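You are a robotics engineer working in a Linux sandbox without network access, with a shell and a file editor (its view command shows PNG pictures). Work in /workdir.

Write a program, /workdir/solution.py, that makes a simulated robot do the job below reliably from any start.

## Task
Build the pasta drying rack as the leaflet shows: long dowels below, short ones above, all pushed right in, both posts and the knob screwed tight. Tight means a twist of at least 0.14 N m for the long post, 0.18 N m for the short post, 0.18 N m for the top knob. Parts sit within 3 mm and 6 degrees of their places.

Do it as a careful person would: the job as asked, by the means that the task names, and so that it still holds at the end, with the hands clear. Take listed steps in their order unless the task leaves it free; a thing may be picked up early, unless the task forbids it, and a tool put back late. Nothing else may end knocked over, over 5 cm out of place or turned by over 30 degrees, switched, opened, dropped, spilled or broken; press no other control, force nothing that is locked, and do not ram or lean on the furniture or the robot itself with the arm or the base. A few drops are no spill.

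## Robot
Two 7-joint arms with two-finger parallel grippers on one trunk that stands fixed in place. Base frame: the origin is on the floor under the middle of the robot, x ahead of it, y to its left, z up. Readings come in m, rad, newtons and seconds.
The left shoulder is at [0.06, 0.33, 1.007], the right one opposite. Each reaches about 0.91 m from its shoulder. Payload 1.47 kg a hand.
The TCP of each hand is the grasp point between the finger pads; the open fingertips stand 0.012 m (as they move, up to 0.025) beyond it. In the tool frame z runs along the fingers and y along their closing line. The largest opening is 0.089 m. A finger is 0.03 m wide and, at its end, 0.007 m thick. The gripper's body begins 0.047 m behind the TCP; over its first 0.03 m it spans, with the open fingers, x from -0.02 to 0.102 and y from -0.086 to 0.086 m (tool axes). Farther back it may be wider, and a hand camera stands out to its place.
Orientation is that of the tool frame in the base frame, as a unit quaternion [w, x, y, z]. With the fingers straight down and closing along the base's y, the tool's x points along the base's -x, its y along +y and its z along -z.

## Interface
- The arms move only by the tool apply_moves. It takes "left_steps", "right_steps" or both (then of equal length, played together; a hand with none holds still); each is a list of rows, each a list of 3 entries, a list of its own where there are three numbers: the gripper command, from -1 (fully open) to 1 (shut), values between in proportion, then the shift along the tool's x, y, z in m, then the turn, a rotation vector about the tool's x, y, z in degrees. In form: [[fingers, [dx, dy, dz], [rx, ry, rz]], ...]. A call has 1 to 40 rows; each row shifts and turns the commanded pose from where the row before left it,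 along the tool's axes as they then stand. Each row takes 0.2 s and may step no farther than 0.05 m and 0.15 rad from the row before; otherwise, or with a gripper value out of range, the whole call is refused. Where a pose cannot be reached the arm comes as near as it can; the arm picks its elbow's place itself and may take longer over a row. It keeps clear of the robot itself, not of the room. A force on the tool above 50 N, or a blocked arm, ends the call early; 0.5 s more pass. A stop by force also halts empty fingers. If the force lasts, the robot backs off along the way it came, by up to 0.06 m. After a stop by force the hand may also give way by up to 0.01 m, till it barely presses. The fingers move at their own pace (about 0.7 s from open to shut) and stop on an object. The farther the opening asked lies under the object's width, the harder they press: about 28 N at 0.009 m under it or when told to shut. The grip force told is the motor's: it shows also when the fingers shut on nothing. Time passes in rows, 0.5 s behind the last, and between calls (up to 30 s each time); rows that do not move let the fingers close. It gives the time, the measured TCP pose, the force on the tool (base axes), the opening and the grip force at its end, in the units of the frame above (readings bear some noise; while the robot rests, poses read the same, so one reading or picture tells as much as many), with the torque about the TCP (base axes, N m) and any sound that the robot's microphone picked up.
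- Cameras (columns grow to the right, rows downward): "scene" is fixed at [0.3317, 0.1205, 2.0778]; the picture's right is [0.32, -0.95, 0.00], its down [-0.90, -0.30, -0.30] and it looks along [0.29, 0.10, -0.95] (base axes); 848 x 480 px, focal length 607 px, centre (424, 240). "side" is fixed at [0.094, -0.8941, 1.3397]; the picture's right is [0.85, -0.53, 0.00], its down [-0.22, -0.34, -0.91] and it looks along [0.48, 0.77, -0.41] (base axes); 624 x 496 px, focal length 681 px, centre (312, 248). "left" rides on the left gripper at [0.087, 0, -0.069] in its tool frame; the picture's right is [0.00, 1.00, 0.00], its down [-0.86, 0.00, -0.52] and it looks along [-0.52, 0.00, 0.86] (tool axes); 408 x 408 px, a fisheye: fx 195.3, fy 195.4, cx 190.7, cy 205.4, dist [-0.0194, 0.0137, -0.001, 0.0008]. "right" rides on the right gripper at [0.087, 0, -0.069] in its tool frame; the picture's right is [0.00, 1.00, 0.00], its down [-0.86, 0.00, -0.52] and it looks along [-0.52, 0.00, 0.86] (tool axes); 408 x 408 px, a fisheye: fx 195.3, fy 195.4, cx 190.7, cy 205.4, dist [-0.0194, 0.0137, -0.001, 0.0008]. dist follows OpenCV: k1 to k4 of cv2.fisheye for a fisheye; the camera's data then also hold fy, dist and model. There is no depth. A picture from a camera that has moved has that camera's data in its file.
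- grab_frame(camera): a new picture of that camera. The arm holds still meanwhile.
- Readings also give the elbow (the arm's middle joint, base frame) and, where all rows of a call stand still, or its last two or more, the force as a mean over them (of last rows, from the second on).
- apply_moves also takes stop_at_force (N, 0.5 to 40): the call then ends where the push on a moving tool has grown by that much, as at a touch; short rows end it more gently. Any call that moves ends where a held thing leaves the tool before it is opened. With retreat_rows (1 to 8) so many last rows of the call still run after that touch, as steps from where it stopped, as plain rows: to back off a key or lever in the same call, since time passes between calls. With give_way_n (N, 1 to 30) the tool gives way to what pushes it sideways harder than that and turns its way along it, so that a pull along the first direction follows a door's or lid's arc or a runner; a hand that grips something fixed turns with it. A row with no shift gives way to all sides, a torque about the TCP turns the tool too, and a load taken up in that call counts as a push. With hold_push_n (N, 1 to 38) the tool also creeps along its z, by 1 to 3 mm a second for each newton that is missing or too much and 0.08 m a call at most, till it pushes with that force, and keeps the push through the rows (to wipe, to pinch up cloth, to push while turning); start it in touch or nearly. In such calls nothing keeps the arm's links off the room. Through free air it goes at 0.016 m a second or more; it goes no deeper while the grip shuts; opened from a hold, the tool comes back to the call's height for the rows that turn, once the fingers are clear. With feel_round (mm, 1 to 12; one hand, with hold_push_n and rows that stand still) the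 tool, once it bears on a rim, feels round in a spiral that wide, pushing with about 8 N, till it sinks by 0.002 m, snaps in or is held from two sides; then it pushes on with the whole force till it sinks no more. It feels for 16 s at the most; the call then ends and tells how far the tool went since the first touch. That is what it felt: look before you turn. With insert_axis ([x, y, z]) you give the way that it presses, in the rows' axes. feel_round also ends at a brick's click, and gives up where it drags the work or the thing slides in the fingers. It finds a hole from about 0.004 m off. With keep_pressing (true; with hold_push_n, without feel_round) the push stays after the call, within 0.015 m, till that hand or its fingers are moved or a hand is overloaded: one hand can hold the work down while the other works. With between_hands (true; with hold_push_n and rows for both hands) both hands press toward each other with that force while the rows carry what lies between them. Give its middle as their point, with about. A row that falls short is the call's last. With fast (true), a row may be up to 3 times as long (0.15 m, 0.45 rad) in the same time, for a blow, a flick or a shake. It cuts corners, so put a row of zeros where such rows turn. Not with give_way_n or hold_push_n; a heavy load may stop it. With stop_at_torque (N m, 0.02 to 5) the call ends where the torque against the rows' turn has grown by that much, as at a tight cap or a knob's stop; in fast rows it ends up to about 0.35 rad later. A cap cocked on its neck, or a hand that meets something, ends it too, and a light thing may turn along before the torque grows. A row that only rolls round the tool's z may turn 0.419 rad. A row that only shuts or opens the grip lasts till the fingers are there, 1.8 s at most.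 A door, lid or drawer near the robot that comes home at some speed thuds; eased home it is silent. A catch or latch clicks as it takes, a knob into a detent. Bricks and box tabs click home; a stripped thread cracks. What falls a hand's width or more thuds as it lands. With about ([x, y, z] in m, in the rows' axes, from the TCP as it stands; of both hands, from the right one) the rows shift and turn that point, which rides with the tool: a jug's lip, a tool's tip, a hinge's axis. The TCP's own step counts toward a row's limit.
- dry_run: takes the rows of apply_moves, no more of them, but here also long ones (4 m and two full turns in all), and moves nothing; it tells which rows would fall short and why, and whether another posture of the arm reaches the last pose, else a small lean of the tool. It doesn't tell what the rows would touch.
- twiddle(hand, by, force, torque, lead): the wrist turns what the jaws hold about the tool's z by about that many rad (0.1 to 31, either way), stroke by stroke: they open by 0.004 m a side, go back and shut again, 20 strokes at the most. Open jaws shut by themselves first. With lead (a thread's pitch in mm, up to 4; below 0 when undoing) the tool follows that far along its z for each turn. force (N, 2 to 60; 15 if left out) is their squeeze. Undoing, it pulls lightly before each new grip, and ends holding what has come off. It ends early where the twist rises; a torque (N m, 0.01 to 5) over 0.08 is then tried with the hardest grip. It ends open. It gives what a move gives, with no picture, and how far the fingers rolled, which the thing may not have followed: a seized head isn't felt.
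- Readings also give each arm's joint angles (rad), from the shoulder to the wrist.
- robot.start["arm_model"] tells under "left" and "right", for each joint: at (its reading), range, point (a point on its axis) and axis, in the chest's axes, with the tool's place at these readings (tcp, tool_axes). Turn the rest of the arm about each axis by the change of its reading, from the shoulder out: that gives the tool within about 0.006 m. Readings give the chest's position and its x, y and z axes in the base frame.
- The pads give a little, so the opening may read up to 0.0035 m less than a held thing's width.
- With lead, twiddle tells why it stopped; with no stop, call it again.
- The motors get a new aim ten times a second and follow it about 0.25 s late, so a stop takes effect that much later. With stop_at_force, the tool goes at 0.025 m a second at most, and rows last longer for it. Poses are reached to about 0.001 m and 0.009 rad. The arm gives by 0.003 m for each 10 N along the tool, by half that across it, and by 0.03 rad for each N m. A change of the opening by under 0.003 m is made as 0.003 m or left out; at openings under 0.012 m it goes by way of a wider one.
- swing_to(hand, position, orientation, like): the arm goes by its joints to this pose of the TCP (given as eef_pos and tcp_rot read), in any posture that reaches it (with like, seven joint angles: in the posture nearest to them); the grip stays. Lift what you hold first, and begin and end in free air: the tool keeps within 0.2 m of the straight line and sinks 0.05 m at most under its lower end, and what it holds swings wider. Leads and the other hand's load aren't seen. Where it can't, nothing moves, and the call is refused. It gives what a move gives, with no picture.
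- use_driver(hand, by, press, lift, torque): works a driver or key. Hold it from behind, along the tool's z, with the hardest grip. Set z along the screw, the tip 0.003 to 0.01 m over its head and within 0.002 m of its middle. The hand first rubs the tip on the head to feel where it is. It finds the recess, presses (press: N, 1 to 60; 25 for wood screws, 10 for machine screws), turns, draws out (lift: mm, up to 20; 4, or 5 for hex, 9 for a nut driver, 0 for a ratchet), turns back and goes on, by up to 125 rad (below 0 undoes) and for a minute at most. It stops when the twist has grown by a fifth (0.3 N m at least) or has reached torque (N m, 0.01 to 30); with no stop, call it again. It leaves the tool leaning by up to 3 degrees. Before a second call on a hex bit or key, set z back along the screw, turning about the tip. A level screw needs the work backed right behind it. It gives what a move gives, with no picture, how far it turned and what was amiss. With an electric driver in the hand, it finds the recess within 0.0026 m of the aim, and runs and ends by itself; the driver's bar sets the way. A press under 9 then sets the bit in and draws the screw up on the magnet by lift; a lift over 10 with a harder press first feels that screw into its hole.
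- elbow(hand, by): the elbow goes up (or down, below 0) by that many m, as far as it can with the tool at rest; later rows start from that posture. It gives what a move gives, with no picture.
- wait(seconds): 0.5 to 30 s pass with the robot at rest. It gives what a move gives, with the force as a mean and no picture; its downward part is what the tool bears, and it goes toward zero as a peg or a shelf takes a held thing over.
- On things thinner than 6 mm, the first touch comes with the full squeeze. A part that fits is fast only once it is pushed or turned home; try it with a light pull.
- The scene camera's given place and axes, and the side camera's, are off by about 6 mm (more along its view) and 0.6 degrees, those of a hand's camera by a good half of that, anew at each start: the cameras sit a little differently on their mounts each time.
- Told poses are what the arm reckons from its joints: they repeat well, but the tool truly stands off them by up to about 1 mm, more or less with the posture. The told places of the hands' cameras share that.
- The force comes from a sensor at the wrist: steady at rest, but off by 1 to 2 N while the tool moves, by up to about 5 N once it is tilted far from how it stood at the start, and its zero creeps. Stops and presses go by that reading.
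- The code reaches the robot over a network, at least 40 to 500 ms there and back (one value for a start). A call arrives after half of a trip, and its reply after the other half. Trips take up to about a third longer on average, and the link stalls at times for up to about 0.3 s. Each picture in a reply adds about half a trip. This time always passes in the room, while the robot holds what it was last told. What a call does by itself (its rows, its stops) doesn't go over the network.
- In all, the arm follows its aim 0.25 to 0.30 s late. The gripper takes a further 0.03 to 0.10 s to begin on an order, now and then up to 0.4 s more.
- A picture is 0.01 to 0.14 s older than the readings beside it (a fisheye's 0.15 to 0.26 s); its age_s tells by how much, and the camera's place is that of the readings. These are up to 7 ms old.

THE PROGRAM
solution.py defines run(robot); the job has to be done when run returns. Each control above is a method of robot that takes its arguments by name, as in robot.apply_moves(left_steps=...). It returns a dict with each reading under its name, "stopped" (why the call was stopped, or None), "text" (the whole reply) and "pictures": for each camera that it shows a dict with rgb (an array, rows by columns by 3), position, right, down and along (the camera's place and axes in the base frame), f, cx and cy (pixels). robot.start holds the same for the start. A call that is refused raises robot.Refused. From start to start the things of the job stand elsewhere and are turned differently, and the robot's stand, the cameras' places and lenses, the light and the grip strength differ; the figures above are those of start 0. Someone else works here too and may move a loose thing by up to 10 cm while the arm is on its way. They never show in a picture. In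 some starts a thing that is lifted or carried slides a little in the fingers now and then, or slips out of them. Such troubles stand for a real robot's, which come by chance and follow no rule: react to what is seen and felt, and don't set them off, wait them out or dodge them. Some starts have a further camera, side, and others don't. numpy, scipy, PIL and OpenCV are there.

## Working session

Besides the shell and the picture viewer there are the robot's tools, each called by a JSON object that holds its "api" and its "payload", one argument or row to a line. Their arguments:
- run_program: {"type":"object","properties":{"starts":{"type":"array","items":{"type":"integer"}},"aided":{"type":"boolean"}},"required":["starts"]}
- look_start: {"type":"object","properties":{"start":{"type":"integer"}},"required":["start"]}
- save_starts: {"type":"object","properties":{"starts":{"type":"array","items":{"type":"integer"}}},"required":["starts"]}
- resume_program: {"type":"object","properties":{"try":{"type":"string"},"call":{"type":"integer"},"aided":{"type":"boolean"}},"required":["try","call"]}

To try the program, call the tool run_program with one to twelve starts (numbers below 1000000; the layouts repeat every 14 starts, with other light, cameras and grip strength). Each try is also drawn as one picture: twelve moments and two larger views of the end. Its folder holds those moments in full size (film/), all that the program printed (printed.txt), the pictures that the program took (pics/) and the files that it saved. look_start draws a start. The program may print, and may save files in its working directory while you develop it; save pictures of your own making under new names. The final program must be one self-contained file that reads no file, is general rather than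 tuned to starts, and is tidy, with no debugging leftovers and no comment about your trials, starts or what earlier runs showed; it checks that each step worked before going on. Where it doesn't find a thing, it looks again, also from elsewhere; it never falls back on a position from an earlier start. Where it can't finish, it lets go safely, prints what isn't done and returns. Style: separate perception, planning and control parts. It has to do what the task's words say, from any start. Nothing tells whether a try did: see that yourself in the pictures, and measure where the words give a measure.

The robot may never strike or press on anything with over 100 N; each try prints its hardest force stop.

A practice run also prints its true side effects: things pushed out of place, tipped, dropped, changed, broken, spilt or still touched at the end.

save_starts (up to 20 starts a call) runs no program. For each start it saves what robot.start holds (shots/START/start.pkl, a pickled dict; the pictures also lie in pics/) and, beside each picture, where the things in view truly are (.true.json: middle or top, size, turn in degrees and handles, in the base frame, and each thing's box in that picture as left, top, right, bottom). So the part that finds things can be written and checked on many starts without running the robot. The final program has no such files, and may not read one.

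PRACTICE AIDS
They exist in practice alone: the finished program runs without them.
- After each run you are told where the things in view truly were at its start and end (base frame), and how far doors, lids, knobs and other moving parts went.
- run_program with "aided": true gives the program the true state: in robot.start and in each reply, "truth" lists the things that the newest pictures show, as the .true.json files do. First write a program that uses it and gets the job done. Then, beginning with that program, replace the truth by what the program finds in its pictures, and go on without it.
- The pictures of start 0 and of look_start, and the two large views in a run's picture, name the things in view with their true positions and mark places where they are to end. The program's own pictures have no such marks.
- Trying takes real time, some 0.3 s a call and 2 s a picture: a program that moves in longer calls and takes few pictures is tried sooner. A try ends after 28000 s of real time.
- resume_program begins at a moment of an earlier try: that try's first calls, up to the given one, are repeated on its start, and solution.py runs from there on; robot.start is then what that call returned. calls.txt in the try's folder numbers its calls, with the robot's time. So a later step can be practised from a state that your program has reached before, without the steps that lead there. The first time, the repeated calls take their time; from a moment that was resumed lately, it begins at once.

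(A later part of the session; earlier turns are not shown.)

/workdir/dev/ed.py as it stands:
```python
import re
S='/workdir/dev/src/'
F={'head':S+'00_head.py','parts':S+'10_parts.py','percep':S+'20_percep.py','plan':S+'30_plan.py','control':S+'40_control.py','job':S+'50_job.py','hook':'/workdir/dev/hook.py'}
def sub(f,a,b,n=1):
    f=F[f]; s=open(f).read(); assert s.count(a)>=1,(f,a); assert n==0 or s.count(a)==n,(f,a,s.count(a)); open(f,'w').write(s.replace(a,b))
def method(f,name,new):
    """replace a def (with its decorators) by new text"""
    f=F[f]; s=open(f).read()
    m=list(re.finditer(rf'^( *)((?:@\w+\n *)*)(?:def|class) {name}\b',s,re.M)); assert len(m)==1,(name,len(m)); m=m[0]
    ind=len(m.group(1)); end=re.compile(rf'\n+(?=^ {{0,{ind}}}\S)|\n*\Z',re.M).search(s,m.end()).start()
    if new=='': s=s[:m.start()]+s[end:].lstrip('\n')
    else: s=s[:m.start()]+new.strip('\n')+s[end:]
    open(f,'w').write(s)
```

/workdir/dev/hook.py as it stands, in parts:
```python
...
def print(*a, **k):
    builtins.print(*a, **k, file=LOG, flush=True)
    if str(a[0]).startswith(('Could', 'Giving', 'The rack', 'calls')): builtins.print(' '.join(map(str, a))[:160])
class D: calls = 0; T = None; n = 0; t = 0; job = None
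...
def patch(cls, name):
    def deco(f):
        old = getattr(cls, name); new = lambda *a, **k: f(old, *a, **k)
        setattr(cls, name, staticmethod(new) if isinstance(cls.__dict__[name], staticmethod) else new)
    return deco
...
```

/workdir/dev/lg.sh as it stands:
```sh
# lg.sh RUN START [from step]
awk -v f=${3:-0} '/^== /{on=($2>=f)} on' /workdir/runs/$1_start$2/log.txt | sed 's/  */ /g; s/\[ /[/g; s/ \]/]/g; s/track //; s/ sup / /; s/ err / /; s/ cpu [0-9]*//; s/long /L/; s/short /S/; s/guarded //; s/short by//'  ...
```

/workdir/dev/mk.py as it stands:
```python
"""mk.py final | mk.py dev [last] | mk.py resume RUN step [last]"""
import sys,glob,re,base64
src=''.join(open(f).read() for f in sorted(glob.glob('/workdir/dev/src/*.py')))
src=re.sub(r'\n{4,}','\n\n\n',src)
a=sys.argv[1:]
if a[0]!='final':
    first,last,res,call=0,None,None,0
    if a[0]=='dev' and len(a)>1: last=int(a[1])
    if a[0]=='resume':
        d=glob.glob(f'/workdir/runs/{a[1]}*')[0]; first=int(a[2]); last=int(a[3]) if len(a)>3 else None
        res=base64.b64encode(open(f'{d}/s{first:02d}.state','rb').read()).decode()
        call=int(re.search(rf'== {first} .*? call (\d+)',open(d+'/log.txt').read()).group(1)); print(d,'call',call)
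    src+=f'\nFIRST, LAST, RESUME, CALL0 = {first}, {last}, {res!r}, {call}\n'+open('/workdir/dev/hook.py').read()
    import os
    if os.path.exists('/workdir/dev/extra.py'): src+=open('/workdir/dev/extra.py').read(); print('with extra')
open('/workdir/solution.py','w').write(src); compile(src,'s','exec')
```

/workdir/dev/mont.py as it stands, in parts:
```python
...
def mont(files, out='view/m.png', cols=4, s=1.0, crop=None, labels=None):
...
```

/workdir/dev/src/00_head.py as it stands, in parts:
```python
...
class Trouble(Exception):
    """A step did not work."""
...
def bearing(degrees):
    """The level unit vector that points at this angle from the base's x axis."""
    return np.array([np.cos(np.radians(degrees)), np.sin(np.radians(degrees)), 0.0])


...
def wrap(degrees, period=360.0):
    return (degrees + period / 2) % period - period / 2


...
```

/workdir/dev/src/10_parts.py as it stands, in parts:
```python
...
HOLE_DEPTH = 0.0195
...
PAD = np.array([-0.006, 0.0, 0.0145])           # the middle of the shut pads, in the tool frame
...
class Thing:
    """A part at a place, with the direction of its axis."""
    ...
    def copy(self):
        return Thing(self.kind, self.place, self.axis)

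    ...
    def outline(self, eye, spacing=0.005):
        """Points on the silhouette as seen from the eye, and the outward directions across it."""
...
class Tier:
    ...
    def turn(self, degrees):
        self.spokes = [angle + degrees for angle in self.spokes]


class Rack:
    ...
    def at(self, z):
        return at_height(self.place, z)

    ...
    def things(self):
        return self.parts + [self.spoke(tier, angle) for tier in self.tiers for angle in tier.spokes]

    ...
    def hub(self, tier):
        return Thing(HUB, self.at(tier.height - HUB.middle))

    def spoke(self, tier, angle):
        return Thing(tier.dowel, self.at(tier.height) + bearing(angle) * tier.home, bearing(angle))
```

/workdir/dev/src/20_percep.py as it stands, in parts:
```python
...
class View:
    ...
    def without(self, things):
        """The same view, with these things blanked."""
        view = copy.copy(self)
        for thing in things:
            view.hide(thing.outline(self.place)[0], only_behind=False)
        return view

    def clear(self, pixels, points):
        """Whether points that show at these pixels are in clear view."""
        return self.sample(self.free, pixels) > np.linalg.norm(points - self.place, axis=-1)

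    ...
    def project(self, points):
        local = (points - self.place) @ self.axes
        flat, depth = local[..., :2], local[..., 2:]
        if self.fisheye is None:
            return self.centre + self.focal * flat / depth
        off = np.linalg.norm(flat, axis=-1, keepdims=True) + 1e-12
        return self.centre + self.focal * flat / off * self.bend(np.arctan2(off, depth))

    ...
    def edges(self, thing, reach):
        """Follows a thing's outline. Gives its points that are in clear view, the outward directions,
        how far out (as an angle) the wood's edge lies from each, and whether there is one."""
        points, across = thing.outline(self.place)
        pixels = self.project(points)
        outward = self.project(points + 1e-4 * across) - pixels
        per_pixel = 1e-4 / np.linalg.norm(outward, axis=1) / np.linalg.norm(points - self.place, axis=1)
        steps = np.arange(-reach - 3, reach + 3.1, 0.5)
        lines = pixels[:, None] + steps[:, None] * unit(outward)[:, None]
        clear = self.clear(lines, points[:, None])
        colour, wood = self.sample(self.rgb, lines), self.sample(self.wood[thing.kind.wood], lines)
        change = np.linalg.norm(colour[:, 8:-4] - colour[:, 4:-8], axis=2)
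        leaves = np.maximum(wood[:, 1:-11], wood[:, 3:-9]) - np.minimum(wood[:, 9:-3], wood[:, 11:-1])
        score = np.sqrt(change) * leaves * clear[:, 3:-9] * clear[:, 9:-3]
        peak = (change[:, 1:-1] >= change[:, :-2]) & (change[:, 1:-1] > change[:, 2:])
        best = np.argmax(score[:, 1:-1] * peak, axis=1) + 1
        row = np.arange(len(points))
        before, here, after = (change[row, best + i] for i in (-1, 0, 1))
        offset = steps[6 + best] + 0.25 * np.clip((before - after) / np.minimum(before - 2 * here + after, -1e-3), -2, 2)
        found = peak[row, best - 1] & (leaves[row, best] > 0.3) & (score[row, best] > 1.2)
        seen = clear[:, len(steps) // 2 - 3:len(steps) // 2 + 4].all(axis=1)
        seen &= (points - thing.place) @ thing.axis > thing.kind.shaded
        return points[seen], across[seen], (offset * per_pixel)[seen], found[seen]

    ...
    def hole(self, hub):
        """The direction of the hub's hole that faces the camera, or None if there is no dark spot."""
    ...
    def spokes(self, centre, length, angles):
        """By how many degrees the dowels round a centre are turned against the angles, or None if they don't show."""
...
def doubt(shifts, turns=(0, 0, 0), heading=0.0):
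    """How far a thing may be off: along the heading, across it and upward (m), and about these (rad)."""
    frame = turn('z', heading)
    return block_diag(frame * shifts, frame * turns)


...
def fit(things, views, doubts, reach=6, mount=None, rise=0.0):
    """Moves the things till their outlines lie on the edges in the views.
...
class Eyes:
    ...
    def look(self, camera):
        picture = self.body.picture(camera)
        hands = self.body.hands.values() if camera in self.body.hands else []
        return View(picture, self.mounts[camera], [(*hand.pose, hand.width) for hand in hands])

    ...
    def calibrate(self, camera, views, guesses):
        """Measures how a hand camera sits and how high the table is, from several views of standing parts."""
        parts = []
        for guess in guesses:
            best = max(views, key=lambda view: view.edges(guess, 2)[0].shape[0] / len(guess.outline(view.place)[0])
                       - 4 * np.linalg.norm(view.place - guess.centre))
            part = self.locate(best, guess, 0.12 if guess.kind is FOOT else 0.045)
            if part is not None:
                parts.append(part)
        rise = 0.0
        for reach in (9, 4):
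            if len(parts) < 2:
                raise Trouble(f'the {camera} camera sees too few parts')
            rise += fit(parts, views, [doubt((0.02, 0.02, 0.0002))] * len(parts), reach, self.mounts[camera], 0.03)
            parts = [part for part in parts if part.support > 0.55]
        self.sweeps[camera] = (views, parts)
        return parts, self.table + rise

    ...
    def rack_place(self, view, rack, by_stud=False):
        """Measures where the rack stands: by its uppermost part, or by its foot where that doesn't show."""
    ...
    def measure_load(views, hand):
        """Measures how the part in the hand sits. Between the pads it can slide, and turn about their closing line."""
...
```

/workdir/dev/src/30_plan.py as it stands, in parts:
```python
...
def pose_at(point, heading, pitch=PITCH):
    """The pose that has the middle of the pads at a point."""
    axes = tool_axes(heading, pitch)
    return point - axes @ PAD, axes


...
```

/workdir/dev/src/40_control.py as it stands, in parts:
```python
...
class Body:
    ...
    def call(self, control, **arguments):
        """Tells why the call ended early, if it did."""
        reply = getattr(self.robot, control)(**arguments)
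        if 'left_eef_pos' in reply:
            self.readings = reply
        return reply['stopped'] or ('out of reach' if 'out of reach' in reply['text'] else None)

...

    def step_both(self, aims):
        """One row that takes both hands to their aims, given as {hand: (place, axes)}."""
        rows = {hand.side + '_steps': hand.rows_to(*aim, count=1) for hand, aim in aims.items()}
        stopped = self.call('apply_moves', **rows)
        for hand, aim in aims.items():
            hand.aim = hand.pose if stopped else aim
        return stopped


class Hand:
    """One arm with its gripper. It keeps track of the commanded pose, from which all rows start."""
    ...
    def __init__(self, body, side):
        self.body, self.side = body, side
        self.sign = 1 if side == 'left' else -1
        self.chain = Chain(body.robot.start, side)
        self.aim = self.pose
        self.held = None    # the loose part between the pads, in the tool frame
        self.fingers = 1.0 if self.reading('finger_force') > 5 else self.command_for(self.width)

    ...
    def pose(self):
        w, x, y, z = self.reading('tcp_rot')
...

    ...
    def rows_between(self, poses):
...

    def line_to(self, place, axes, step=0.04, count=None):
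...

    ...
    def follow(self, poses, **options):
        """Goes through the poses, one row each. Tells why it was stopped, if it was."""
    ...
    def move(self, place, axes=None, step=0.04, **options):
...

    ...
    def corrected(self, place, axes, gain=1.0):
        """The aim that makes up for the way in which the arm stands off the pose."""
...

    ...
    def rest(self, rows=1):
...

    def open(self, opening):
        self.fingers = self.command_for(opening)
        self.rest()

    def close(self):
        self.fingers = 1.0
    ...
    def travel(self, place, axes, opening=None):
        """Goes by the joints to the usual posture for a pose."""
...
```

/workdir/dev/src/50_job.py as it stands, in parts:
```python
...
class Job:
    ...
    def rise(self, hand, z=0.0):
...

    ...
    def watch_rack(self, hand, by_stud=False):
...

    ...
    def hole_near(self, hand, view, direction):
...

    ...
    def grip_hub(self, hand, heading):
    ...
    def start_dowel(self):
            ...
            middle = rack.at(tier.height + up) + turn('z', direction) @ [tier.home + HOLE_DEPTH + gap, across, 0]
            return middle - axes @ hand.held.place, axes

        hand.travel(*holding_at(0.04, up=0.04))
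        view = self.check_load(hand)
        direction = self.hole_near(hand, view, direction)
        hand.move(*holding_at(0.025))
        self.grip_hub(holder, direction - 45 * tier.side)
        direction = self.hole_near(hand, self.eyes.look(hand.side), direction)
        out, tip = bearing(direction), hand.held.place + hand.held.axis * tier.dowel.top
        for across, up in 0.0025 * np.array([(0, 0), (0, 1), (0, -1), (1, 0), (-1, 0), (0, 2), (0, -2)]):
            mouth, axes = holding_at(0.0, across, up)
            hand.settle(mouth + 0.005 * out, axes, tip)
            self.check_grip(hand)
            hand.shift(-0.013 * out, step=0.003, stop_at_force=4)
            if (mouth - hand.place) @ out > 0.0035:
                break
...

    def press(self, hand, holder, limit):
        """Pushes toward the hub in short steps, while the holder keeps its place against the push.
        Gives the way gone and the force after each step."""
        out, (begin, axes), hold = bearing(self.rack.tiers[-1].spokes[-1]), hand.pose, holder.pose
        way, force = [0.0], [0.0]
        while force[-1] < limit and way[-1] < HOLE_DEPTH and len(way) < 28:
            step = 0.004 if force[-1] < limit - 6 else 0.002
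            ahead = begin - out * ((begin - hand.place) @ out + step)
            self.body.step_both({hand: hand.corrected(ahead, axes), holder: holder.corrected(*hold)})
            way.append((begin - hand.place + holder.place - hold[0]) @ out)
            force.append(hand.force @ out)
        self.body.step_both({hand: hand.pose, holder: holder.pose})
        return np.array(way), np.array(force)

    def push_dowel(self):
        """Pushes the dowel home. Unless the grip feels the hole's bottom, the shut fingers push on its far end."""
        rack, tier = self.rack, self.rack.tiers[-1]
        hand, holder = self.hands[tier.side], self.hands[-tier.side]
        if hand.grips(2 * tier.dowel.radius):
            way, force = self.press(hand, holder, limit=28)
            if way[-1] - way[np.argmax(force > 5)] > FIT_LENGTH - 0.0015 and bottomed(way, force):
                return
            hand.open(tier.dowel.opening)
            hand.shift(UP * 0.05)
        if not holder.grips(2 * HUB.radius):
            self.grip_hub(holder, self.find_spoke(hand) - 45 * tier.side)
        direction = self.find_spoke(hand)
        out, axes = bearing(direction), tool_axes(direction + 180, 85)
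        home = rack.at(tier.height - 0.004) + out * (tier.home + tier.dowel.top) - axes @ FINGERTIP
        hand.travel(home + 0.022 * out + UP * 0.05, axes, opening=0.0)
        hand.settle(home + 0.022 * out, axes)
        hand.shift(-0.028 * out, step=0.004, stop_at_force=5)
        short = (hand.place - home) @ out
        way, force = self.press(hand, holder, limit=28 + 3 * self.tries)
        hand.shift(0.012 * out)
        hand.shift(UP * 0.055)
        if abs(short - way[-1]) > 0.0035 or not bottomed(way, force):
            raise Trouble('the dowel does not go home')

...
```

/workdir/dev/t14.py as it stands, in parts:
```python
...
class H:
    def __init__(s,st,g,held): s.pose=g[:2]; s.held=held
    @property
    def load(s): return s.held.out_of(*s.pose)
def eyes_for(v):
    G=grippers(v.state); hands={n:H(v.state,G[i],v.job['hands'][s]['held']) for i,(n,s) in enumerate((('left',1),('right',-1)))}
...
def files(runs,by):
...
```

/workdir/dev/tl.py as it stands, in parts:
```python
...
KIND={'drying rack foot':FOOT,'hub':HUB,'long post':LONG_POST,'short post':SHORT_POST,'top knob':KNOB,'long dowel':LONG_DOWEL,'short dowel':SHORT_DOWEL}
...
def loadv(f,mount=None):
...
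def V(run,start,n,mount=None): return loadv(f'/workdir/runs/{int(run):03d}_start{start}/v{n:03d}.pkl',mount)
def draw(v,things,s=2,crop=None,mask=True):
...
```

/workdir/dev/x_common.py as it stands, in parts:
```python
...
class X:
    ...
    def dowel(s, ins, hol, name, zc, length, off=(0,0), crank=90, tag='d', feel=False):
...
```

```bash
cd /workdir; cat > /tmp/e.py <<'E'
exec(open('/workdir/dev/ed.py').read())
method('control','step_both','''
    def step_both(self, aims):
        """Takes both hands to their aims together, given as {hand: (place, axes)}."""
        count = max(len(hand.line_to(*aim)) for hand, aim in aims.items())
        rows = {hand.side + '_steps': hand.rows_between([hand.aim] + hand.line_to(*aim, count=count))
                for hand, aim in aims.items()}
        stopped = self.call('apply_moves', **rows)
        for hand, aim in aims.items():
            hand.aim = hand.pose if stopped else aim
''')
method('control','rows_to','')
sub('control',"""        self.aim = self.pose
        self.held = None    # the loose""","""        self.aim = self.pose
        self.anchor = None  # the pose in which the fingers last shut
        self.held = None    # the loose""")
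sub('control',"""        self.rest()
        return self.width
""","""        self.rest()
        self.anchor = self.pose
""")
method('job','press','''
    def press(self, hand, holder, limit):
        """Pushes toward the hub in short steps, while the holder keeps its place against the push.
        Gives the way gone and the force after each step."""
        out, (begin, axes) = bearing(self.rack.tiers[-1].spokes[-1]), hand.pose
        apart, way, force = begin - holder.place, [0.0], [0.0]
        while force[-1] < limit and way[-1] < HOLE_DEPTH and len(way) < 28:
            step = 0.004 if force[-1] < limit - 6 else 0.002
            ahead = begin - out * ((begin - hand.place) @ out + step)
            self.body.step_both({hand: hand.corrected(ahead, axes), holder: holder.corrected(*holder.anchor)})
            way.append((apart - hand.place + holder.place) @ out)
            force.append(hand.force @ out)
        self.body.step_both({hand: (hand.place + holder.anchor[0] - holder.place, axes), holder: holder.anchor})
        return np.array(way), np.array(force)
''')
sub('job',"direction = self.hole_near(hand, self.eyes.look(hand.side), direction)","direction = self.hole_near(hand, self.watch_rack(hand), direction)")
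method('job','find_spoke','''
    def find_spoke(self, hand, may_be_lost=False):
        """Looks down on the newest dowel, and gives its direction. If its hole shows empty, it is struck off."""
        rack, tier = self.rack, self.rack.tiers[-1]
        angle, radius = tier.spokes[-1], tier.home + tier.dowel.top + 0.015
        hand.travel(*pose_at(rack.at(tier.height + 0.055) + radius * bearing(angle), angle + 180), tier.dowel.opening)
        view = self.watch_rack(hand)
        turned = view.spokes(rack.at(tier.height), tier.dowel.length, [angle])
        if turned is None:
            if may_be_lost and view.hole(rack.hub(tier)) is not None:
                tier.spokes.pop()
            raise Trouble('the dowel does not show in the hub')
        tier.turn(turned)
        return tier.spokes[-1]
''')
sub('job',"self.grip_hub(holder, self.find_spoke(hand) - 45 * tier.side)\n        direction = self.find_spoke(hand)\n","self.grip_hub(holder, self.find_spoke(hand, True) - 45 * tier.side)\n        direction = self.find_spoke(hand, True)\n")
sub('job',"short = (hand.place - home) @ out","short = (hand.place - home + holder.anchor[0] - holder.place) @ out")
E
python /tmp/e.py; grep -n "close()" dev/src/*; python dev/mk.py resume 032_start7 18
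```

```text
dev/src/50_job.py:136:        hand.close()
dev/src/50_job.py:199:        hand.close()
dev/src/50_job.py:299:            hand.close()
dev/src/50_job.py:356:        hand.close()
dev/src/50_job.py:474:        hand.close()
/workdir/runs/032_start7 call 658
```

{"api": "resume_program", "payload": {
  "try": "032_start7",
  "call": 658,
  "aided": true
}}

```text
start 7: the program ran to its end; ended at 2075 s after 644 calls; force stops 0; side effects: none; picture: runs/034_start7/film.png
truly, at the start (base frame, m): drying rack foot middle [0.677, 0.011, 0.757], turned 163.0 degrees; hub middle [0.649, 0.206, 0.758], turned -90.0 degrees; long dowel middle [0.709, 0.271, 0.761], turned -90.0 degrees; long dowel middle [0.709, 0.311, 0.761], turned -90.0 degrees; long dowel middle [0.71, 0.351, 0.761], turned -90.0 degrees; long dowel middle [0.71, 0.391, 0.761], turned -90.0 degrees; hub middle [0.67, -0.188, 0.758], turned -100.0 degrees; short dowel middle [0.718, -0.263, 0.761], turned -100.0 degrees; short dowel middle [0.711, -0.302, 0.761], turned -100.0 degrees; short dowel middle [0.705, -0.342, 0.761], turned -100.0 degrees; short dowel middle [0.698, -0.381, 0.761], turned -100.0 degrees; long post middle [0.834, 0.211, 0.816], turned -90.0 degrees; short post middle [0.852, -0.225, 0.795], turned -100.0 degrees; top knob middle [0.763, -0.21, 0.763], turned -100.0 degrees; juice glass middle [0.6, 0.8, 0.945], turned -90.0 degrees
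truly, at the end (base frame, m): drying rack foot middle [0.598, 0.012, 0.757], turned 162.0 degrees; hub middle [0.598, 0.012, 0.88], turned 124.0 degrees; long dowel middle [0.67, 0.064, 0.877], turned 126.0 degrees; long dowel middle [0.648, -0.06, 0.879], turned 35.0 degrees; long dowel middle [0.527, -0.039, 0.878], turned -54.0 degrees; long dowel middle [0.549, 0.086, 0.881], turned -147.0 degrees; hub middle [0.597, 0.012, 0.968], turned 75.0 degrees; short dowel middle [0.664, -0.003, 0.968], turned 77.0 degrees; short dowel middle [0.612, 0.079, 0.966], turned 167.0 degrees; short dowel middle [0.531, 0.028, 0.968], turned -103.0 degrees; short dowel middle [0.582, -0.055, 0.968], turned -12.0 degrees; long post middle [0.598, 0.012, 0.834], turned -123.0 degrees; short post middle [0.598, 0.012, 0.943], turned -77.0 degrees; top knob middle [0.598, 0.012, 0.999], turned -92.0 degrees; juice glass middle [0.6, 0.8, 0.945], turned -90.0 degrees
Could not stagger the tiers: the lower tier does not turn.
Could not stagger the tiers: the lower tier does not turn.
Could not stagger the tiers: the lower tier does not turn.
Could not stagger the tiers: the lower tier does not turn.
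Giving up. Not done: stagger the tiers; take the hands away
calls 1302 t 2074.8
```

```bash
cd /workdir; sh dev/lg.sh 034 7 0 1500
```

```text
== 18 push Sdowel 1 in call 658 t 0 | #1 Sdowel 1.00 [0.7 1.4 -0.2] dyaw 0.2 slope 0.0; #2 Sdowel 1.00 [0.7 1. -0.2] dyaw 0.5 slope 0.0; rack #3 [606 8] [0.1 0.6]; rack #4 [606 8] [-1.1 0.1]; load moved [0.2 -0.9 -0.] #4 Sdowel 0.80 [1. 0.2 0.5] dyaw -0.3 slope 0.1; hole -92.4 0.6; rack #5 [606 8] [-1.2 1.1]; rack #6 [606 8] [0.4 0.8]; hole -92.5 0.5; r stop Sby [-0.3 -5.9 0.6] F [-0.2 -1.4 -1.5]; r end Sby [0.5 -0.6 -1.] F [-0.1 -2.8 -3.2]; press 0.2/6 0.1/11 0.1/15 0.9/20 6.0/20 11.8/19 12.9/22 12.9/24 13.1/26 13.3/27 15.4/28; rack #7 [606 8] [0.2 1.7]; spokes 0.5 0.0; r stop Sby [0.7 -6.7 -0.9] F [1. -1.2 -4.2]; press 0.2/6 0.3/10 0.2/14 0.1/18 0.1/23 0.4/26 0.5/29;
== 19 turn the hub on call 737 t 1192 | rack #8 [606 11] [0.5 1.2]; spokes 0.5 0.5;
== 20 push Sdowel 2 in call 753 t 1218 | #9 Sdowel 1.00 [1.5 1.2 -0.2] dyaw 0.2 slope 0.0; #10 Sdowel 1.00 [0.9 1.2 -0.2] dyaw 0.6 slope 0.0; rack #11 [605 9] [0.8 0.4]; rack #12 [605 9] [-0. 0.1]; load moved [0.3 0.2 6.2] #12 Sdowel 0.90 [0.9 1. 4.3] dyaw 0.8 slope -5.0; hole -93.5 1.5; rack #13 [605 9] [-0.2 0.7]; rack #14 [606 9] [-0.7 1.]; hole -91.6 2.4; r stop Sby [0. -2.8 0.1] F [0.2 -1.6 -2.6]; press 0.3/5 0.3/9 0.6/12 3.1/15 3.2/18 3.4/22 4.0/25 15.3/18 16.3/22 17.0/26 17.2/28 26.8/20; rack #15 [606 10] [-0.6 0.1]; spokes -0.2 0.2; r stop Sby [0.5 -5.3 0.4] F [1.3 -1.3 -3.8]; press 0.2/5 0.2/9 0.4/13 0.4/17 0.7/23 0.4/26 0.6/28 0.6/30;
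== 21 turn the hub on call 824 t 1324 | rack #16 [607 14] [0.2 1.]; spokes 0.0 0.7;
== 22 push Sdowel 3 in call 840 t 1352 | #17 Sdowel 1.00 [1.9 1.3 -0.2] dyaw 0.2 slope 0.0; #18 Sdowel 1.00 [0.2 1.2 -0.2] dyaw 0.5 slope 0.0; rack #19 [606 9] [-0.2 0.6]; rack #20 [606 9] [-1. 0.5]; load moved [0.2 -0.6 0.1] #20 Sdowel 0.85 [0.2 0.2 -0.1] dyaw 0.0 slope -0.1; hole -93.5 0.5; rack #21 [606 9] [-0.9 1.]; rack #22 [606 9] [-0.1 0.5]; hole -92.1 1.9; r stop Sby [-0.4 -3.4 -0.] F [0.2 -0.1 -2.]; press 1.4/2 1.5/6 1.6/11 1.8/15 1.8/20 2.5/23 3.9/25 5.4/25 8.7/26 10.2/27 12.4/26 14.7/26 16.8/26 17.2/28; rack #23 [606 10] [-0.9 0.3]; spokes 0.8 0.6; r stop Sby [0.2 -6.2 -0.1] F [0.7 -1.2 -3.7]; press 0.1/6 0.3/10 0.6/14 0.7/18 0.8/24 0.4/26 0.8/29;
== 23 turn the hub on call 912 t 1455 | rack #24 [607 12] [-2.2 -0.5]; spokes 0.5 1.1;
== 24 push Sdowel 4 in call 928 t 1482 | #25 Sdowel 1.00 [2.1 1. -0.2] dyaw -0.0 slope 0.0; #26 Sdowel 1.00 [0.3 1.2 -0.2] dyaw 0.6 slope 0.0; rack #27 [605 10] [0.6 1.2]; rack #28 [605 10] [-0.3 0.7]; load moved [0.3 -0.4 0.] #28 Sdowel 0.90 [0.2 0.7 -0.1] dyaw -0.2 slope 0.0; hole -91.3 0.7; rack #29 [605 10] [-0.3 1.3]; rack #30 [606 11] [-0.8 0.2]; hole -88.1 3.9; r stop Sby [-0.1 -4.1 0.3] F [-0.4 0.2 -1.9]; press 1.7/2 1.8/5 1.7/10 1.9/14 2.2/18 6.2/19 10.1/20 10.9/22 12.0/24 13.0/24 13.3/27 14.4/28;
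== 25 turn the hub on call 976 t 1554 |
== 26 set the top knob on call 982 t 1565 | #31 top knob 1.00 [1.2 1.3 -0.2]; #32 top knob 1.00 [0.6 1.1 -0.2]; rack #33 [606 11] [0.6 0.9]; rack #34 [606 11] [-1.1 0.7]; load moved [0.7 0. 0.1] #34 top knob 0.86 [0.9 0.1 -0.1]; r stop Sby [-0.4 -0.2 11.] F [-0.3 -0.8 -1.1]; on #35 top knob 0.78 [0.5 -0. -1.];
== 27 screw the top knob tight call 1015 t 1616 | rack #36 [605 11] [0.3 -0.1]; stroke 291 [2 0 11] ; stroke 283 [2 0 12] ; stroke 283 [2 0 13] ; stroke 284 [-1 1 13] ; stroke 283 [1 -1 12] ; stroke 283 [1 -1 12] ; stroke 283 [3 -1 12] ; stroke 75 [0 3 -1] stop; twist 0.38 [-0.2 3.3 13.6] q7 0.94;
== 28 stagger the tiers call 1096 t 1773 | rack #37 [606 14] [-0.6 0.7]; spokes 2.0 -0.1; spokes 7.5 -0.0; rack #38 [605 13] [-1.2 1.]; spokes -1.5 -0.4; spokes 1.5 -0.1; rack #39 [603 12] [-0.4 0.9]; spokes -1.2 -0.1; spokes 1.8 0.2; rack #40 [601 11] [-1. 1.1]; spokes -1.8 0.1; spokes 1.0 -0.1;Could not stagger the tiers: the lower tier does not turn.;
== 28 stagger the tiers call 1148 t 1848 | rack #41 [599 10] [-1.3 0.9]; spokes -2.2 0.1; spokes 1.0 -0.2; rack #42 [596 9] [-0.5 1.1]; spokes -2.0 0.1; spokes 1.5 -0.0; rack #43 [595 10] [-0.3 0.5]; spokes -1.2 -0.1; spokes 2.8 0.7; rack #44 [596 10] [-0.4 0.9]; spokes -1.2 -0.1; spokes 2.2 0.5;Could not stagger the tiers: the lower tier does not turn.;
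== 28 stagger the tiers call 1199 t 1924 | rack #45 [598 11] [-1.1 0.6]; spokes -1.5 -0.1; spokes 1.8 0.1; rack #46 [597 11] [-0.4 0.8]; spokes -0.8 0.1; spokes 2.8 0.5; rack #47 [597 12] [-1.1 0.4]; spokes -1.0 0.1; spokes 2.2 0.3; rack #48 [597 12] [-0.8 0.4]; spokes 0.0 0.1; spokes 3.2 0.7;Could not stagger the tiers: the lower tier does not turn.;
== 28 stagger the tiers call 1250 t 1998 | rack #49 [597 12] [-1. 0.6]; spokes -0.2 -0.1; spokes 3.2 0.6; rack #50 [597 12] [-0.2 0.9]; spokes -0.8 0.1; spokes 2.2 0.6; rack #51 [598 12] [-1.3 1.]; spokes -0.8 -0.4; spokes 2.8 0.5; rack #52 [598 12] [-1.1 1.]; spokes -0.2 -0.4; spokes 3.0 0.6;Could not stagger the tiers: the lower tier does not turn.;Giving up. Not done: stagger the tiers; take the hands away;calls 1302 t 2074.8;spot [595. 12.6 738.8];
```

```bash
cd /workdir; cat > /tmp/a.py <<'E'
exec(open('/workdir/dev/t14.py').read().split("OLD=None")[0])
for n in range(36,53):
    v=V('034',7,n); print(n,[(t['name'][:5],t['yaw']) for t in v.T if t['name'] in('hub','drying rack foot')],end='; ')
ims=[]
for a in (11,19):
    vs=[V('034',7,a),V('034',7,a+1)]; e=eyes_for(vs[1]); r=vs[1].job['job']['rack']; h=e.body.hands['right']
    vs[1].told_place+=r.place-e.rack_place(vs[1],r)
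    alike=[t for t in r.things if t.kind.wood=='light']; ws=[v.without(alike) for v in vs]
    k=h.load; fit([k],ws,[doubt((0.002,0.0005,0.0005),(0,0.003,0.005),90)]); print(k.support)
    ims+=[draw(ws[0],[k],3,(110,80,290,300)),draw(ws[1],[k],3,(30,30,210,250))]
mont(ims,cols=2)
E
python /tmp/a.py
```

```text
36 [('dryin', 171.0), ('hub', 133.0), ('hub', 89.0)]; 37 [('dryin', 178.0), ('hub', 141.0), ('hub', 92.0)]; 38 [('dryin', 177.0), ('hub', 139.0), ('hub', 90.0)]; 39 [('dryin', 176.0), ('hub', 138.0), ('hub', 89.0)]; 40 [('dryin', 174.0), ('hub', 136.0), ('hub', 87.0)]; 41 [('dryin', 172.0), ('hub', 134.0), ('hub', 85.0)]; 42 [('dryin', 169.0), ('hub', 132.0), ('hub', 83.0)]; 43 [('dryin', 168.0), ('hub', 131.0), ('hub', 82.0)]; 44 [('dryin', 167.0), ('hub', 130.0), ('hub', 80.0)]; 45 [('dryin', 166.0), ('hub', 128.0), ('hub', 79.0)]; 46 [('dryin', 165.0), ('hub', 127.0), ('hub', 78.0)]; 47 [('dryin', 164.0), ('hub', 126.0), ('hub', 77.0)]; 48 [('dryin', 164.0), ('hub', 126.0), ('hub', 77.0)]; 49 [('dryin', 164.0), ('hub', 126.0), ('hub', 77.0)]; 50 [('dryin', 163.0), ('hub', 125.0), ('hub', 76.0)]; 51 [('dryin', 162.0), ('hub', 125.0), ('hub', 76.0)]; 52 [('dryin', 162.0), ('hub', 124.0), ('hub', 75.0)]; 0.55
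0.85
```

View /workdir/view/m.png

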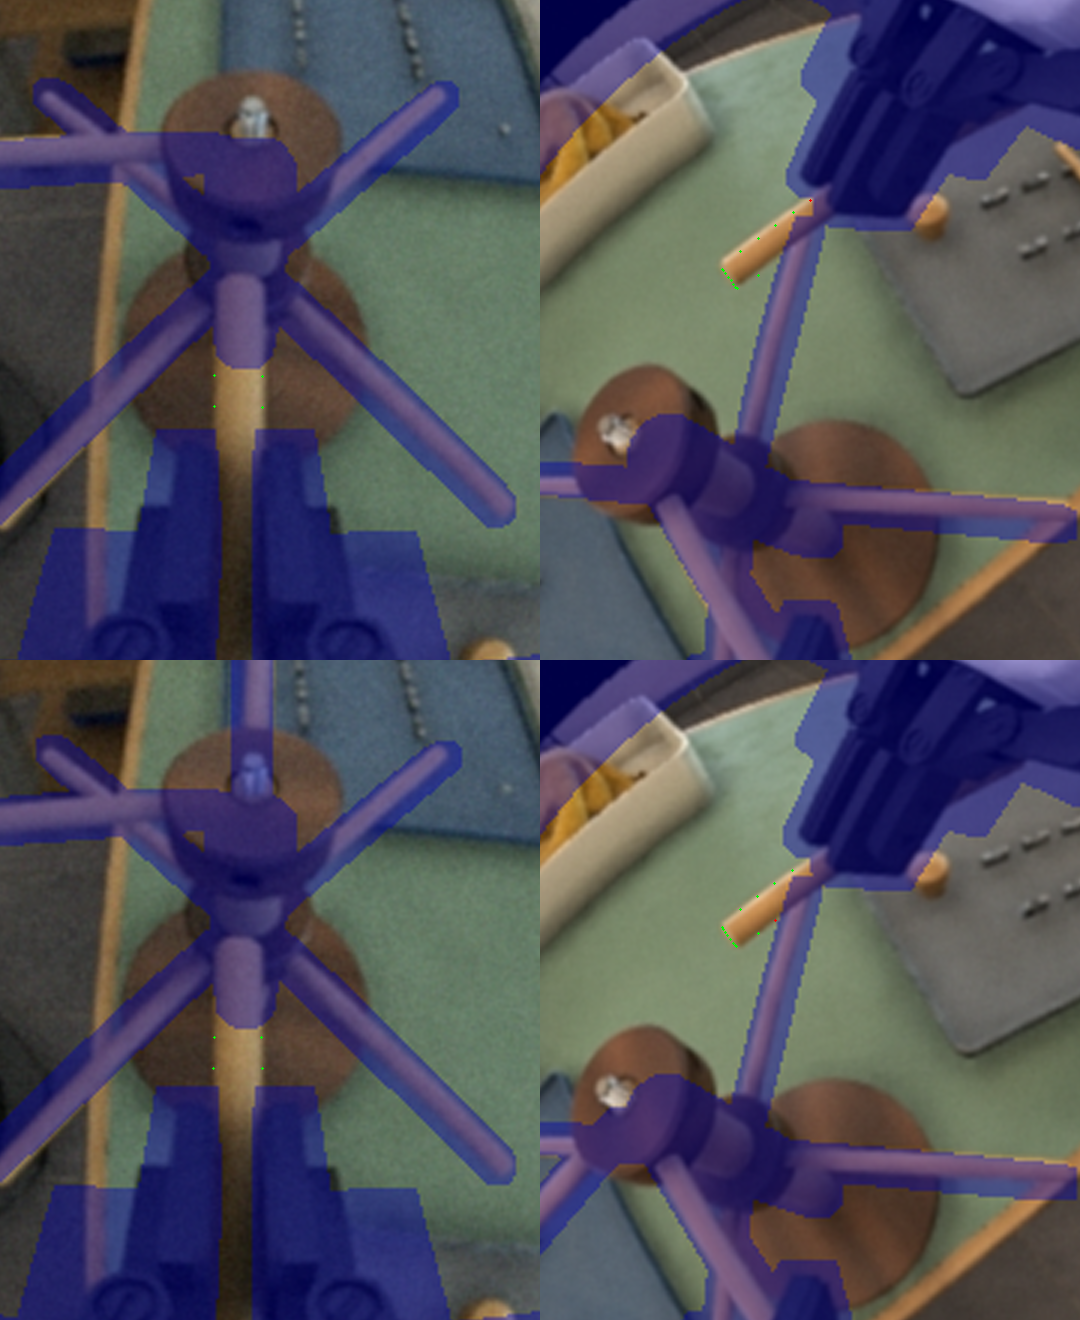

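```bash
cd /workdir; cat > /tmp/a.py <<'E'
import pickle,glob
for d,a in (('032_start7',56),('029_start13',43),('034_start7',1)):
    print(d)
    for f in sorted(glob.glob(f'/workdir/runs/{d}/v*.pkl'))[a-1:a+37]:
        x=pickle.load(open(f,'rb')); T=x['truth'] or []
        F=[t['yaw'] for t in T if 'foot' in t['name']]; H=sorted((t['centre'][2],t['yaw']) for t in T if t['name']=='hub' and t['centre'][2]>0.85 and t['centre'][2]<0.975)
        if F and H: print(f[-7:-4],x['by'][1][:6],int(F[0]),[int((h[1]-F[0])%360) for h in H],end=' | ')
    print()
E
python /tmp/a.py; head -3 runs/034_start7/calls.txt; tail -2 runs/034_start7/calls.txt
```

```text
032_start7
056 find_s 172 [275] | 057 fetch 172 [323] | 058 fetch 172 [323] | 059 check_ 172 [323] | 060 mount 172 [323] | 061 f 173 [322] | 062 tighte 173 [322] | 063 fetch 172 [322] | 064 fetch 172 [322] | 065 check_ 172 [322] | 066 mount 172 [322] | 067 f 172 [322, 150] | 068 aim_hu 172 [322, 150] | 069 grip_h 172 [322, 150] | 070 aim_hu 173 [322, 184] | 071 fetch 173 [322, 184] | 072 fetch 173 [322, 184] | 
029_start13
043 grip_h 171 [274] | 044 start_ 171 [275] | 045 fetch 172 [322] | 046 fetch 172 [322] | 047 mount 172 [322] | 048 tighte 172 [322] | 049 fetch 173 [322] | 050 fetch 173 [322] | 051 mount 173 [322] | 052 mount 173 [322] | 053 mount 173 [322] | 054 mount 173 [322] | 
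034_start7
001 fetch 173 [322, 184] | 002 fetch 173 [322, 184] | 003 check_ 173 [322, 184] | 004 start_ 173 [322, 184] | 005 grip_h 173 [322, 184] | 006 start_ 173 [322, 184] | 007 find_s 172 [323, 185] | 008 find_s 172 [323, 185] | 009 fetch 172 [323, 93] | 010 fetch 172 [323, 93] | 011 check_ 172 [323, 93] | 012 start_ 172 [323, 93] | 013 grip_h 172 [323, 93] | 014 start_ 172 [323, 94] | 015 find_s 172 [323, 94] | 016 find_s 172 [323, 94] | 017 fetch 172 [323, 4] | 018 fetch 172 [323, 4] | 019 check_ 172 [323, 4] | 020 start_ 172 [323, 4] | 021 grip_h 172 [323, 4] | 022 start_ 172 [323, 4] | 023 find_s 172 [322, 4] | 024 find_s 171 [323, 5] | 025 fetch 171 [323, 277] | 026 fetch 171 [323, 277] | 027 check_ 171 [323, 277] | 028 start_ 171 [323, 277] | 029 grip_h 171 [323, 277] | 030 start_ 171 [323, 277] | 031 fetch 171 [322, 278] | 032 fetch 171 [322, 278] | 033 check_ 171 [322, 278] | 034 mount 171 [322, 278] | 035 f 171 [322, 278] | 036 tighte 171 [322, 278] | 037 stagge 178 [323, 274] | 038 stagge 177 [322, 273] | 
1 1.0 s apply_moves
2 3.0 s swing_to
3 5.0 s swing_to
1301 2073.5 s swing_to
1302 2074.8 s apply_moves
```

```bash
cd /workdir; cat > dev/extra.py <<'E'

def yaws():
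    T = D.T; return [(t['name'][:4], t['yaw'], t['centre']) for t in T if t['name'] in ('hub', 'drying rack foot', 'top knob')]
@patch(Job, 'stagger')
def _(old, self):
    rack, (lower, upper) = self.rack, self.rack.tiers
    hand = self.hands[1]
    for tier, by, want in ((lower, -8, 135), (upper, 8, 90), (lower, 8, 135), (upper, -8, 90), (None, 0, 90)):
        angle = min((tier or upper).spokes, key=lambda each: abs(wrap(each - want)))
        hand.travel(*pose_at(rack.at(upper.height + 0.06) + 0.09 * bearing(angle), angle + 180), opening=0.028)
        view = self.watch_rack(hand); print(yaws())
        if tier is None: break
        for t in (upper, lower):
            turned = view.spokes(rack.at(t.height), t.dowel.length, t.spokes); t.turn(turned)
            view = view.without(rack.spoke(t, each) for each in t.spokes)
        angle = min(tier.spokes, key=lambda each: abs(wrap(each - want)))
        radius = tier.home + tier.dowel.top - 0.015
        hand.move(*pose_at(rack.at(upper.height + 0.06) + radius * bearing(angle), angle + 180))
        hand.move(*pose_at(rack.at(tier.height) + radius * bearing(angle), angle + 180))
        play = np.degrees(0.009 / (radius - 0.015)) * np.sign(by)
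        hand.follow([pose_at(rack.at(tier.height) + radius * bearing(a), a + 180) for a in np.linspace(angle, angle + by + play, 20)])
        print('force', hand.force)
        hand.move(*pose_at(rack.at(tier.height) + radius * bearing(angle + by), angle + by + 180))
        tier.turn(by)
        self.rise(hand, upper.height + 0.075)
E
python dev/mk.py resume 034_start7 28 29
```

```text
/workdir/runs/034_start7 call 1096
with extra
```

{"api": "resume_program", "payload": {
  "try": "034_start7",
  "call": 1096,
  "aided": true
}}

```text
start 7: the program ran to its end; ended at 1846 s after 38 calls; force stops 0; side effects: none; picture: runs/035_start7/film.png
truly, at the start (base frame, m): drying rack foot middle [0.677, 0.011, 0.757], turned 163.0 degrees; hub middle [0.649, 0.206, 0.758], turned -90.0 degrees; long dowel middle [0.709, 0.271, 0.761], turned -90.0 degrees; long dowel middle [0.709, 0.311, 0.761], turned -90.0 degrees; long dowel middle [0.71, 0.351, 0.761], turned -90.0 degrees; long dowel middle [0.71, 0.391, 0.761], turned -90.0 degrees; hub middle [0.67, -0.188, 0.758], turned -100.0 degrees; short dowel middle [0.718, -0.263, 0.761], turned -100.0 degrees; short dowel middle [0.711, -0.302, 0.761], turned -100.0 degrees; short dowel middle [0.705, -0.342, 0.761], turned -100.0 degrees; short dowel middle [0.698, -0.381, 0.761], turned -100.0 degrees; long post middle [0.834, 0.211, 0.816], turned -90.0 degrees; short post middle [0.852, -0.225, 0.795], turned -100.0 degrees; top knob middle [0.763, -0.21, 0.763], turned -100.0 degrees; juice glass middle [0.6, 0.8, 0.945], turned -90.0 degrees
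truly, at the end (base frame, m): drying rack foot middle [0.602, 0.022, 0.757], turned 177.0 degrees; hub middle [0.602, 0.022, 0.88], turned 142.0 degrees; long dowel middle [0.655, 0.092, 0.878], turned 143.0 degrees; long dowel middle [0.672, -0.032, 0.879], turned 52.0 degrees; long dowel middle [0.55, -0.049, 0.878], turned -36.0 degrees; long dowel middle [0.532, 0.074, 0.877], turned -126.0 degrees; hub middle [0.602, 0.021, 0.968], turned 93.0 degrees; short dowel middle [0.67, 0.027, 0.967], turned 96.0 degrees; short dowel middle [0.6, 0.092, 0.966], turned -179.0 degrees; short dowel middle [0.534, 0.016, 0.969], turned -84.0 degrees; short dowel middle [0.608, -0.048, 0.967], turned 6.0 degrees; long post middle [0.602, 0.022, 0.834], turned -106.0 degrees; short post middle [0.602, 0.022, 0.943], turned -59.0 degrees; top knob middle [0.602, 0.022, 0.999], turned -74.0 degrees; blue rack tray middle [0.734, 0.297, 0.749], turned -90.0 degrees
The rack is built.
calls 1134 t 1844.9
```

```bash
cd /workdir; cat runs/035_start7/log.txt | cut -c1-250
```

```text
== 28 stagger the tiers call 1096 t 0 cpu 1
    rack #1 [607  12] [-1.   0.4]
[('dryi', 173.0, [0.607, 0.012, 0.757]), ('hub', 136.0, [0.607, 0.012, 0.88]), ('hub', 87.0, [0.607, 0.011, 0.968]), ('top ', -80.0, [0.607, 0.012, 0.999])]
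    spokes -2.5 err -0.6
    spokes 2.0 err -0.0
force [-0.7 -0.5 -1.2]
    rack #2 [607  14] [-0.8  1.5]
[('dryi', 169.0, [0.607, 0.014, 0.757]), ('hub', 131.0, [0.607, 0.015, 0.88]), ('hub', 83.0, [0.606, 0.014, 0.968]), ('top ', -85.0, [0.607, 0.014, 0.999])]
    spokes -4.5 err -0.4
    spokes 3.5 err 0.5
force [ 1.3  0.7 -1.1]
    rack #3 [604  19] [-0.7  0.5]
[('dryi', 175.0, [0.604, 0.019, 0.757]), ('hub', 138.0, [0.604, 0.02, 0.88]), ('hub', 90.0, [0.604, 0.019, 0.968]), ('top ', -78.0, [0.604, 0.019, 0.999])]
    spokes -0.8 err -0.4
    spokes 7.2 err 0.7
force [ 0.3  1.3 -1. ]
    rack #4 [601  19] [-1.   1.5]
[('dryi', -180.0, [0.601, 0.019, 0.757]), ('hub', 145.0, [0.601, 0.02, 0.88]), ('hub', 97.0, [0.6, 0.019, 0.968]), ('top ', -71.0, [0.601, 0.019, 0.999])]
    spokes 6.8 err -0.6
    spokes -1.2 err -0.5
force [-1.1  0.7 -0.7]
    rack #5 [602  22] [-0.5  1.1]
[('dryi', 177.0, [0.602, 0.022, 0.757]), ('hub', 142.0, [0.602, 0.022, 0.88]), ('hub', 93.0, [0.602, 0.021, 0.968]), ('top ', -74.0, [0.602, 0.022, 0.999])]
The rack is built.
calls 1134 t 1844.9
spot [595.   12.6 738.8]
```

```bash
cd /workdir; rm dev/extra.py; cat > /tmp/e.py <<'E'
exec(open('/workdir/dev/ed.py').read())
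sub('percep',"        points, across = thing.outline(self.place)\n        pixels = self.project(points)\n","        points, across = thing.outline(self.place, min(0.005, 0.014 * np.linalg.norm(thing.centre - self.place)))\n        pixels = self.project(points)\n")
sub('percep',"""            best = max(views, key=lambda view: view.edges(guess, 2)[0].shape[0] / len(guess.outline(view.place)[0])
                       - 4 * np.linalg.norm(view.place - guess.centre))
""","""            best = max(views, key=lambda view: view.shows(guess) - 4 * np.linalg.norm(view.place - guess.centre))
""")
sub('percep',"""    @property
    def place(self):
        return self.told_place""",'''    def shows(self, thing):
        """The share of a thing's outline that is in clear view."""
        points = thing.outline(self.place)[0]
        return self.clear(self.project(points), points).mean()

    @property
    def place(self):
        return self.told_place''')
E
python /tmp/e.py; cat > dev/t15.py <<'E'
exec(open('/workdir/dev/t14.py').read().split("OLD=None")[0])
import re
rng=np.random.default_rng(0)
for f in files(sys.argv[1].split(','),('check_load',)):
    n=int(f[-7:-4]); vs=[loadv(f[:-7]+'%03d.pkl'%(n-1)),loadv(f)]; e=eyes_for(vs[1]); r=vs[1].job['job']['rack']; h=e.body.hands[vs[0].camera]
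    h.place=h.pose[0]; stud=not h.held.kind.lies
    vs[1].told_place+=r.place-e.rack_place(vs[1],r,stud)
    ws=[v.without(r.things[len(r.stack):]) for v in vs]
    held0=h.held.copy(); L=h.load; k=held0.kind
    T=min((t for t in vs[0].T if KIND.get(t['name']) is k),key=lambda t:np.linalg.norm(t['centre']-L.centre))
    out=[]
    base=e.measure_load(ws,h); s=f'{f[14:]} {k.name} sup {base.support:.2f} moved {np.linalg.norm(base.place-L.place)*1000:.1f} tilt {np.degrees(np.arccos(min(1,base.axis@L.axis))):.1f} |'
    for i in range(4):
        sw=turn('y',rng.uniform(-15,15)*(i%2)); ax=sw@held0.axis
        h.held=Thing(k,PAD+sw@(held0.place-PAD)+ax*rng.uniform(-0.02,0.02)+np.cross(ax,[0,1,0])*rng.uniform(-0.008,0.008),ax)
        m=e.measure_load(ws,h); end=lambda t:t.place+t.axis*(k.top if k.lies else 0)
        s+=' %.1f/%.1f'%(np.linalg.norm(end(m)-end(base))*1000,np.degrees(np.arccos(min(1,m.axis@base.axis))))
    print(s)
E
python dev/t15.py 031,032,034
```

```text
031_start13/v004.pkl long post sup 0.78 moved 0.9 tilt 0.0 | 0.3/0.0 0.4/0.0 0.4/0.0 0.4/0.0
031_start13/v010.pkl hub sup 0.74 moved 0.2 tilt 0.0 | 0.3/1.2 0.3/0.6 0.5/2.1 0.3/0.8
031_start13/v020.pkl long dowel sup 0.79 moved 0.5 tilt 0.1 | 0.1/0.2 0.1/0.3 0.1/0.1 0.1/0.1
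032_start12/v020.pkl long post sup 0.79 moved 1.5 tilt 0.2 | 1.0/0.5 1.0/0.4 1.0/0.5 1.0/0.4
032_start12/v026.pkl hub sup 0.72 moved 1.0 tilt 0.0 | 1.4/0.4 1.3/1.2 1.3/0.6 1.5/0.4
032_start7/v020.pkl long post sup 0.74 moved 0.5 tilt 0.1 | 0.3/0.1 0.4/0.1 0.3/0.1 0.3/0.1
032_start7/v026.pkl hub sup 0.60 moved 1.1 tilt 0.0 | 0.7/1.3 0.7/5.8 1.5/0.0 0.8/0.1
032_start7/v034.pkl long dowel sup 0.73 moved 1.1 tilt 0.2 | 0.6/1.3 0.2/0.5 0.2/0.3 0.4/0.8
032_start7/v040.pkl long dowel sup 0.78 moved 1.1 tilt 0.1 | 0.5/0.8 0.4/0.5 0.4/0.6 0.4/0.5
032_start7/v046.pkl long dowel sup 0.81 moved 1.1 tilt 0.1 | 0.6/0.5 0.5/0.4 0.2/0.3 0.4/0.1
032_start7/v052.pkl long dowel sup 0.78 moved 1.2 tilt 0.1 | 0.2/0.6 0.1/0.1 0.2/0.1 0.2/0.1
032_start7/v060.pkl short post sup 0.66 moved 0.5 tilt 0.1 | 0.8/0.8 0.8/0.7 0.8/0.7 0.8/0.7
032_start7/v066.pkl hub sup 0.66 moved 0.5 tilt 0.0 | 0.8/4.4 1.0/8.7 0.6/0.4 0.8/4.9
034_start7/v004.pkl short dowel sup 0.84 moved 0.9 tilt 0.1 | 0.4/2.4 0.6/1.4 1.0/2.6 1.7/4.9
034_start7/v012.pkl short dowel sup 0.93 moved 3.4 tilt 2.1 | 1.0/2.1 1.1/3.9 0.0/0.1 0.3/1.1
034_start7/v020.pkl short dowel sup 0.88 moved 0.6 tilt 0.1 | 0.8/2.1 0.5/3.0 0.8/1.5 0.2/0.6
034_start7/v028.pkl short dowel sup 0.86 moved 0.6 tilt 0.1 | 1.5/5.1 0.9/2.7 0.3/2.8 0.5/1.7
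034_start7/v034.pkl top knob sup 0.77 moved 0.6 tilt 0.0 | 5.0/11.5 2.0/4.2 2.3/5.0 3.3/6.9
```

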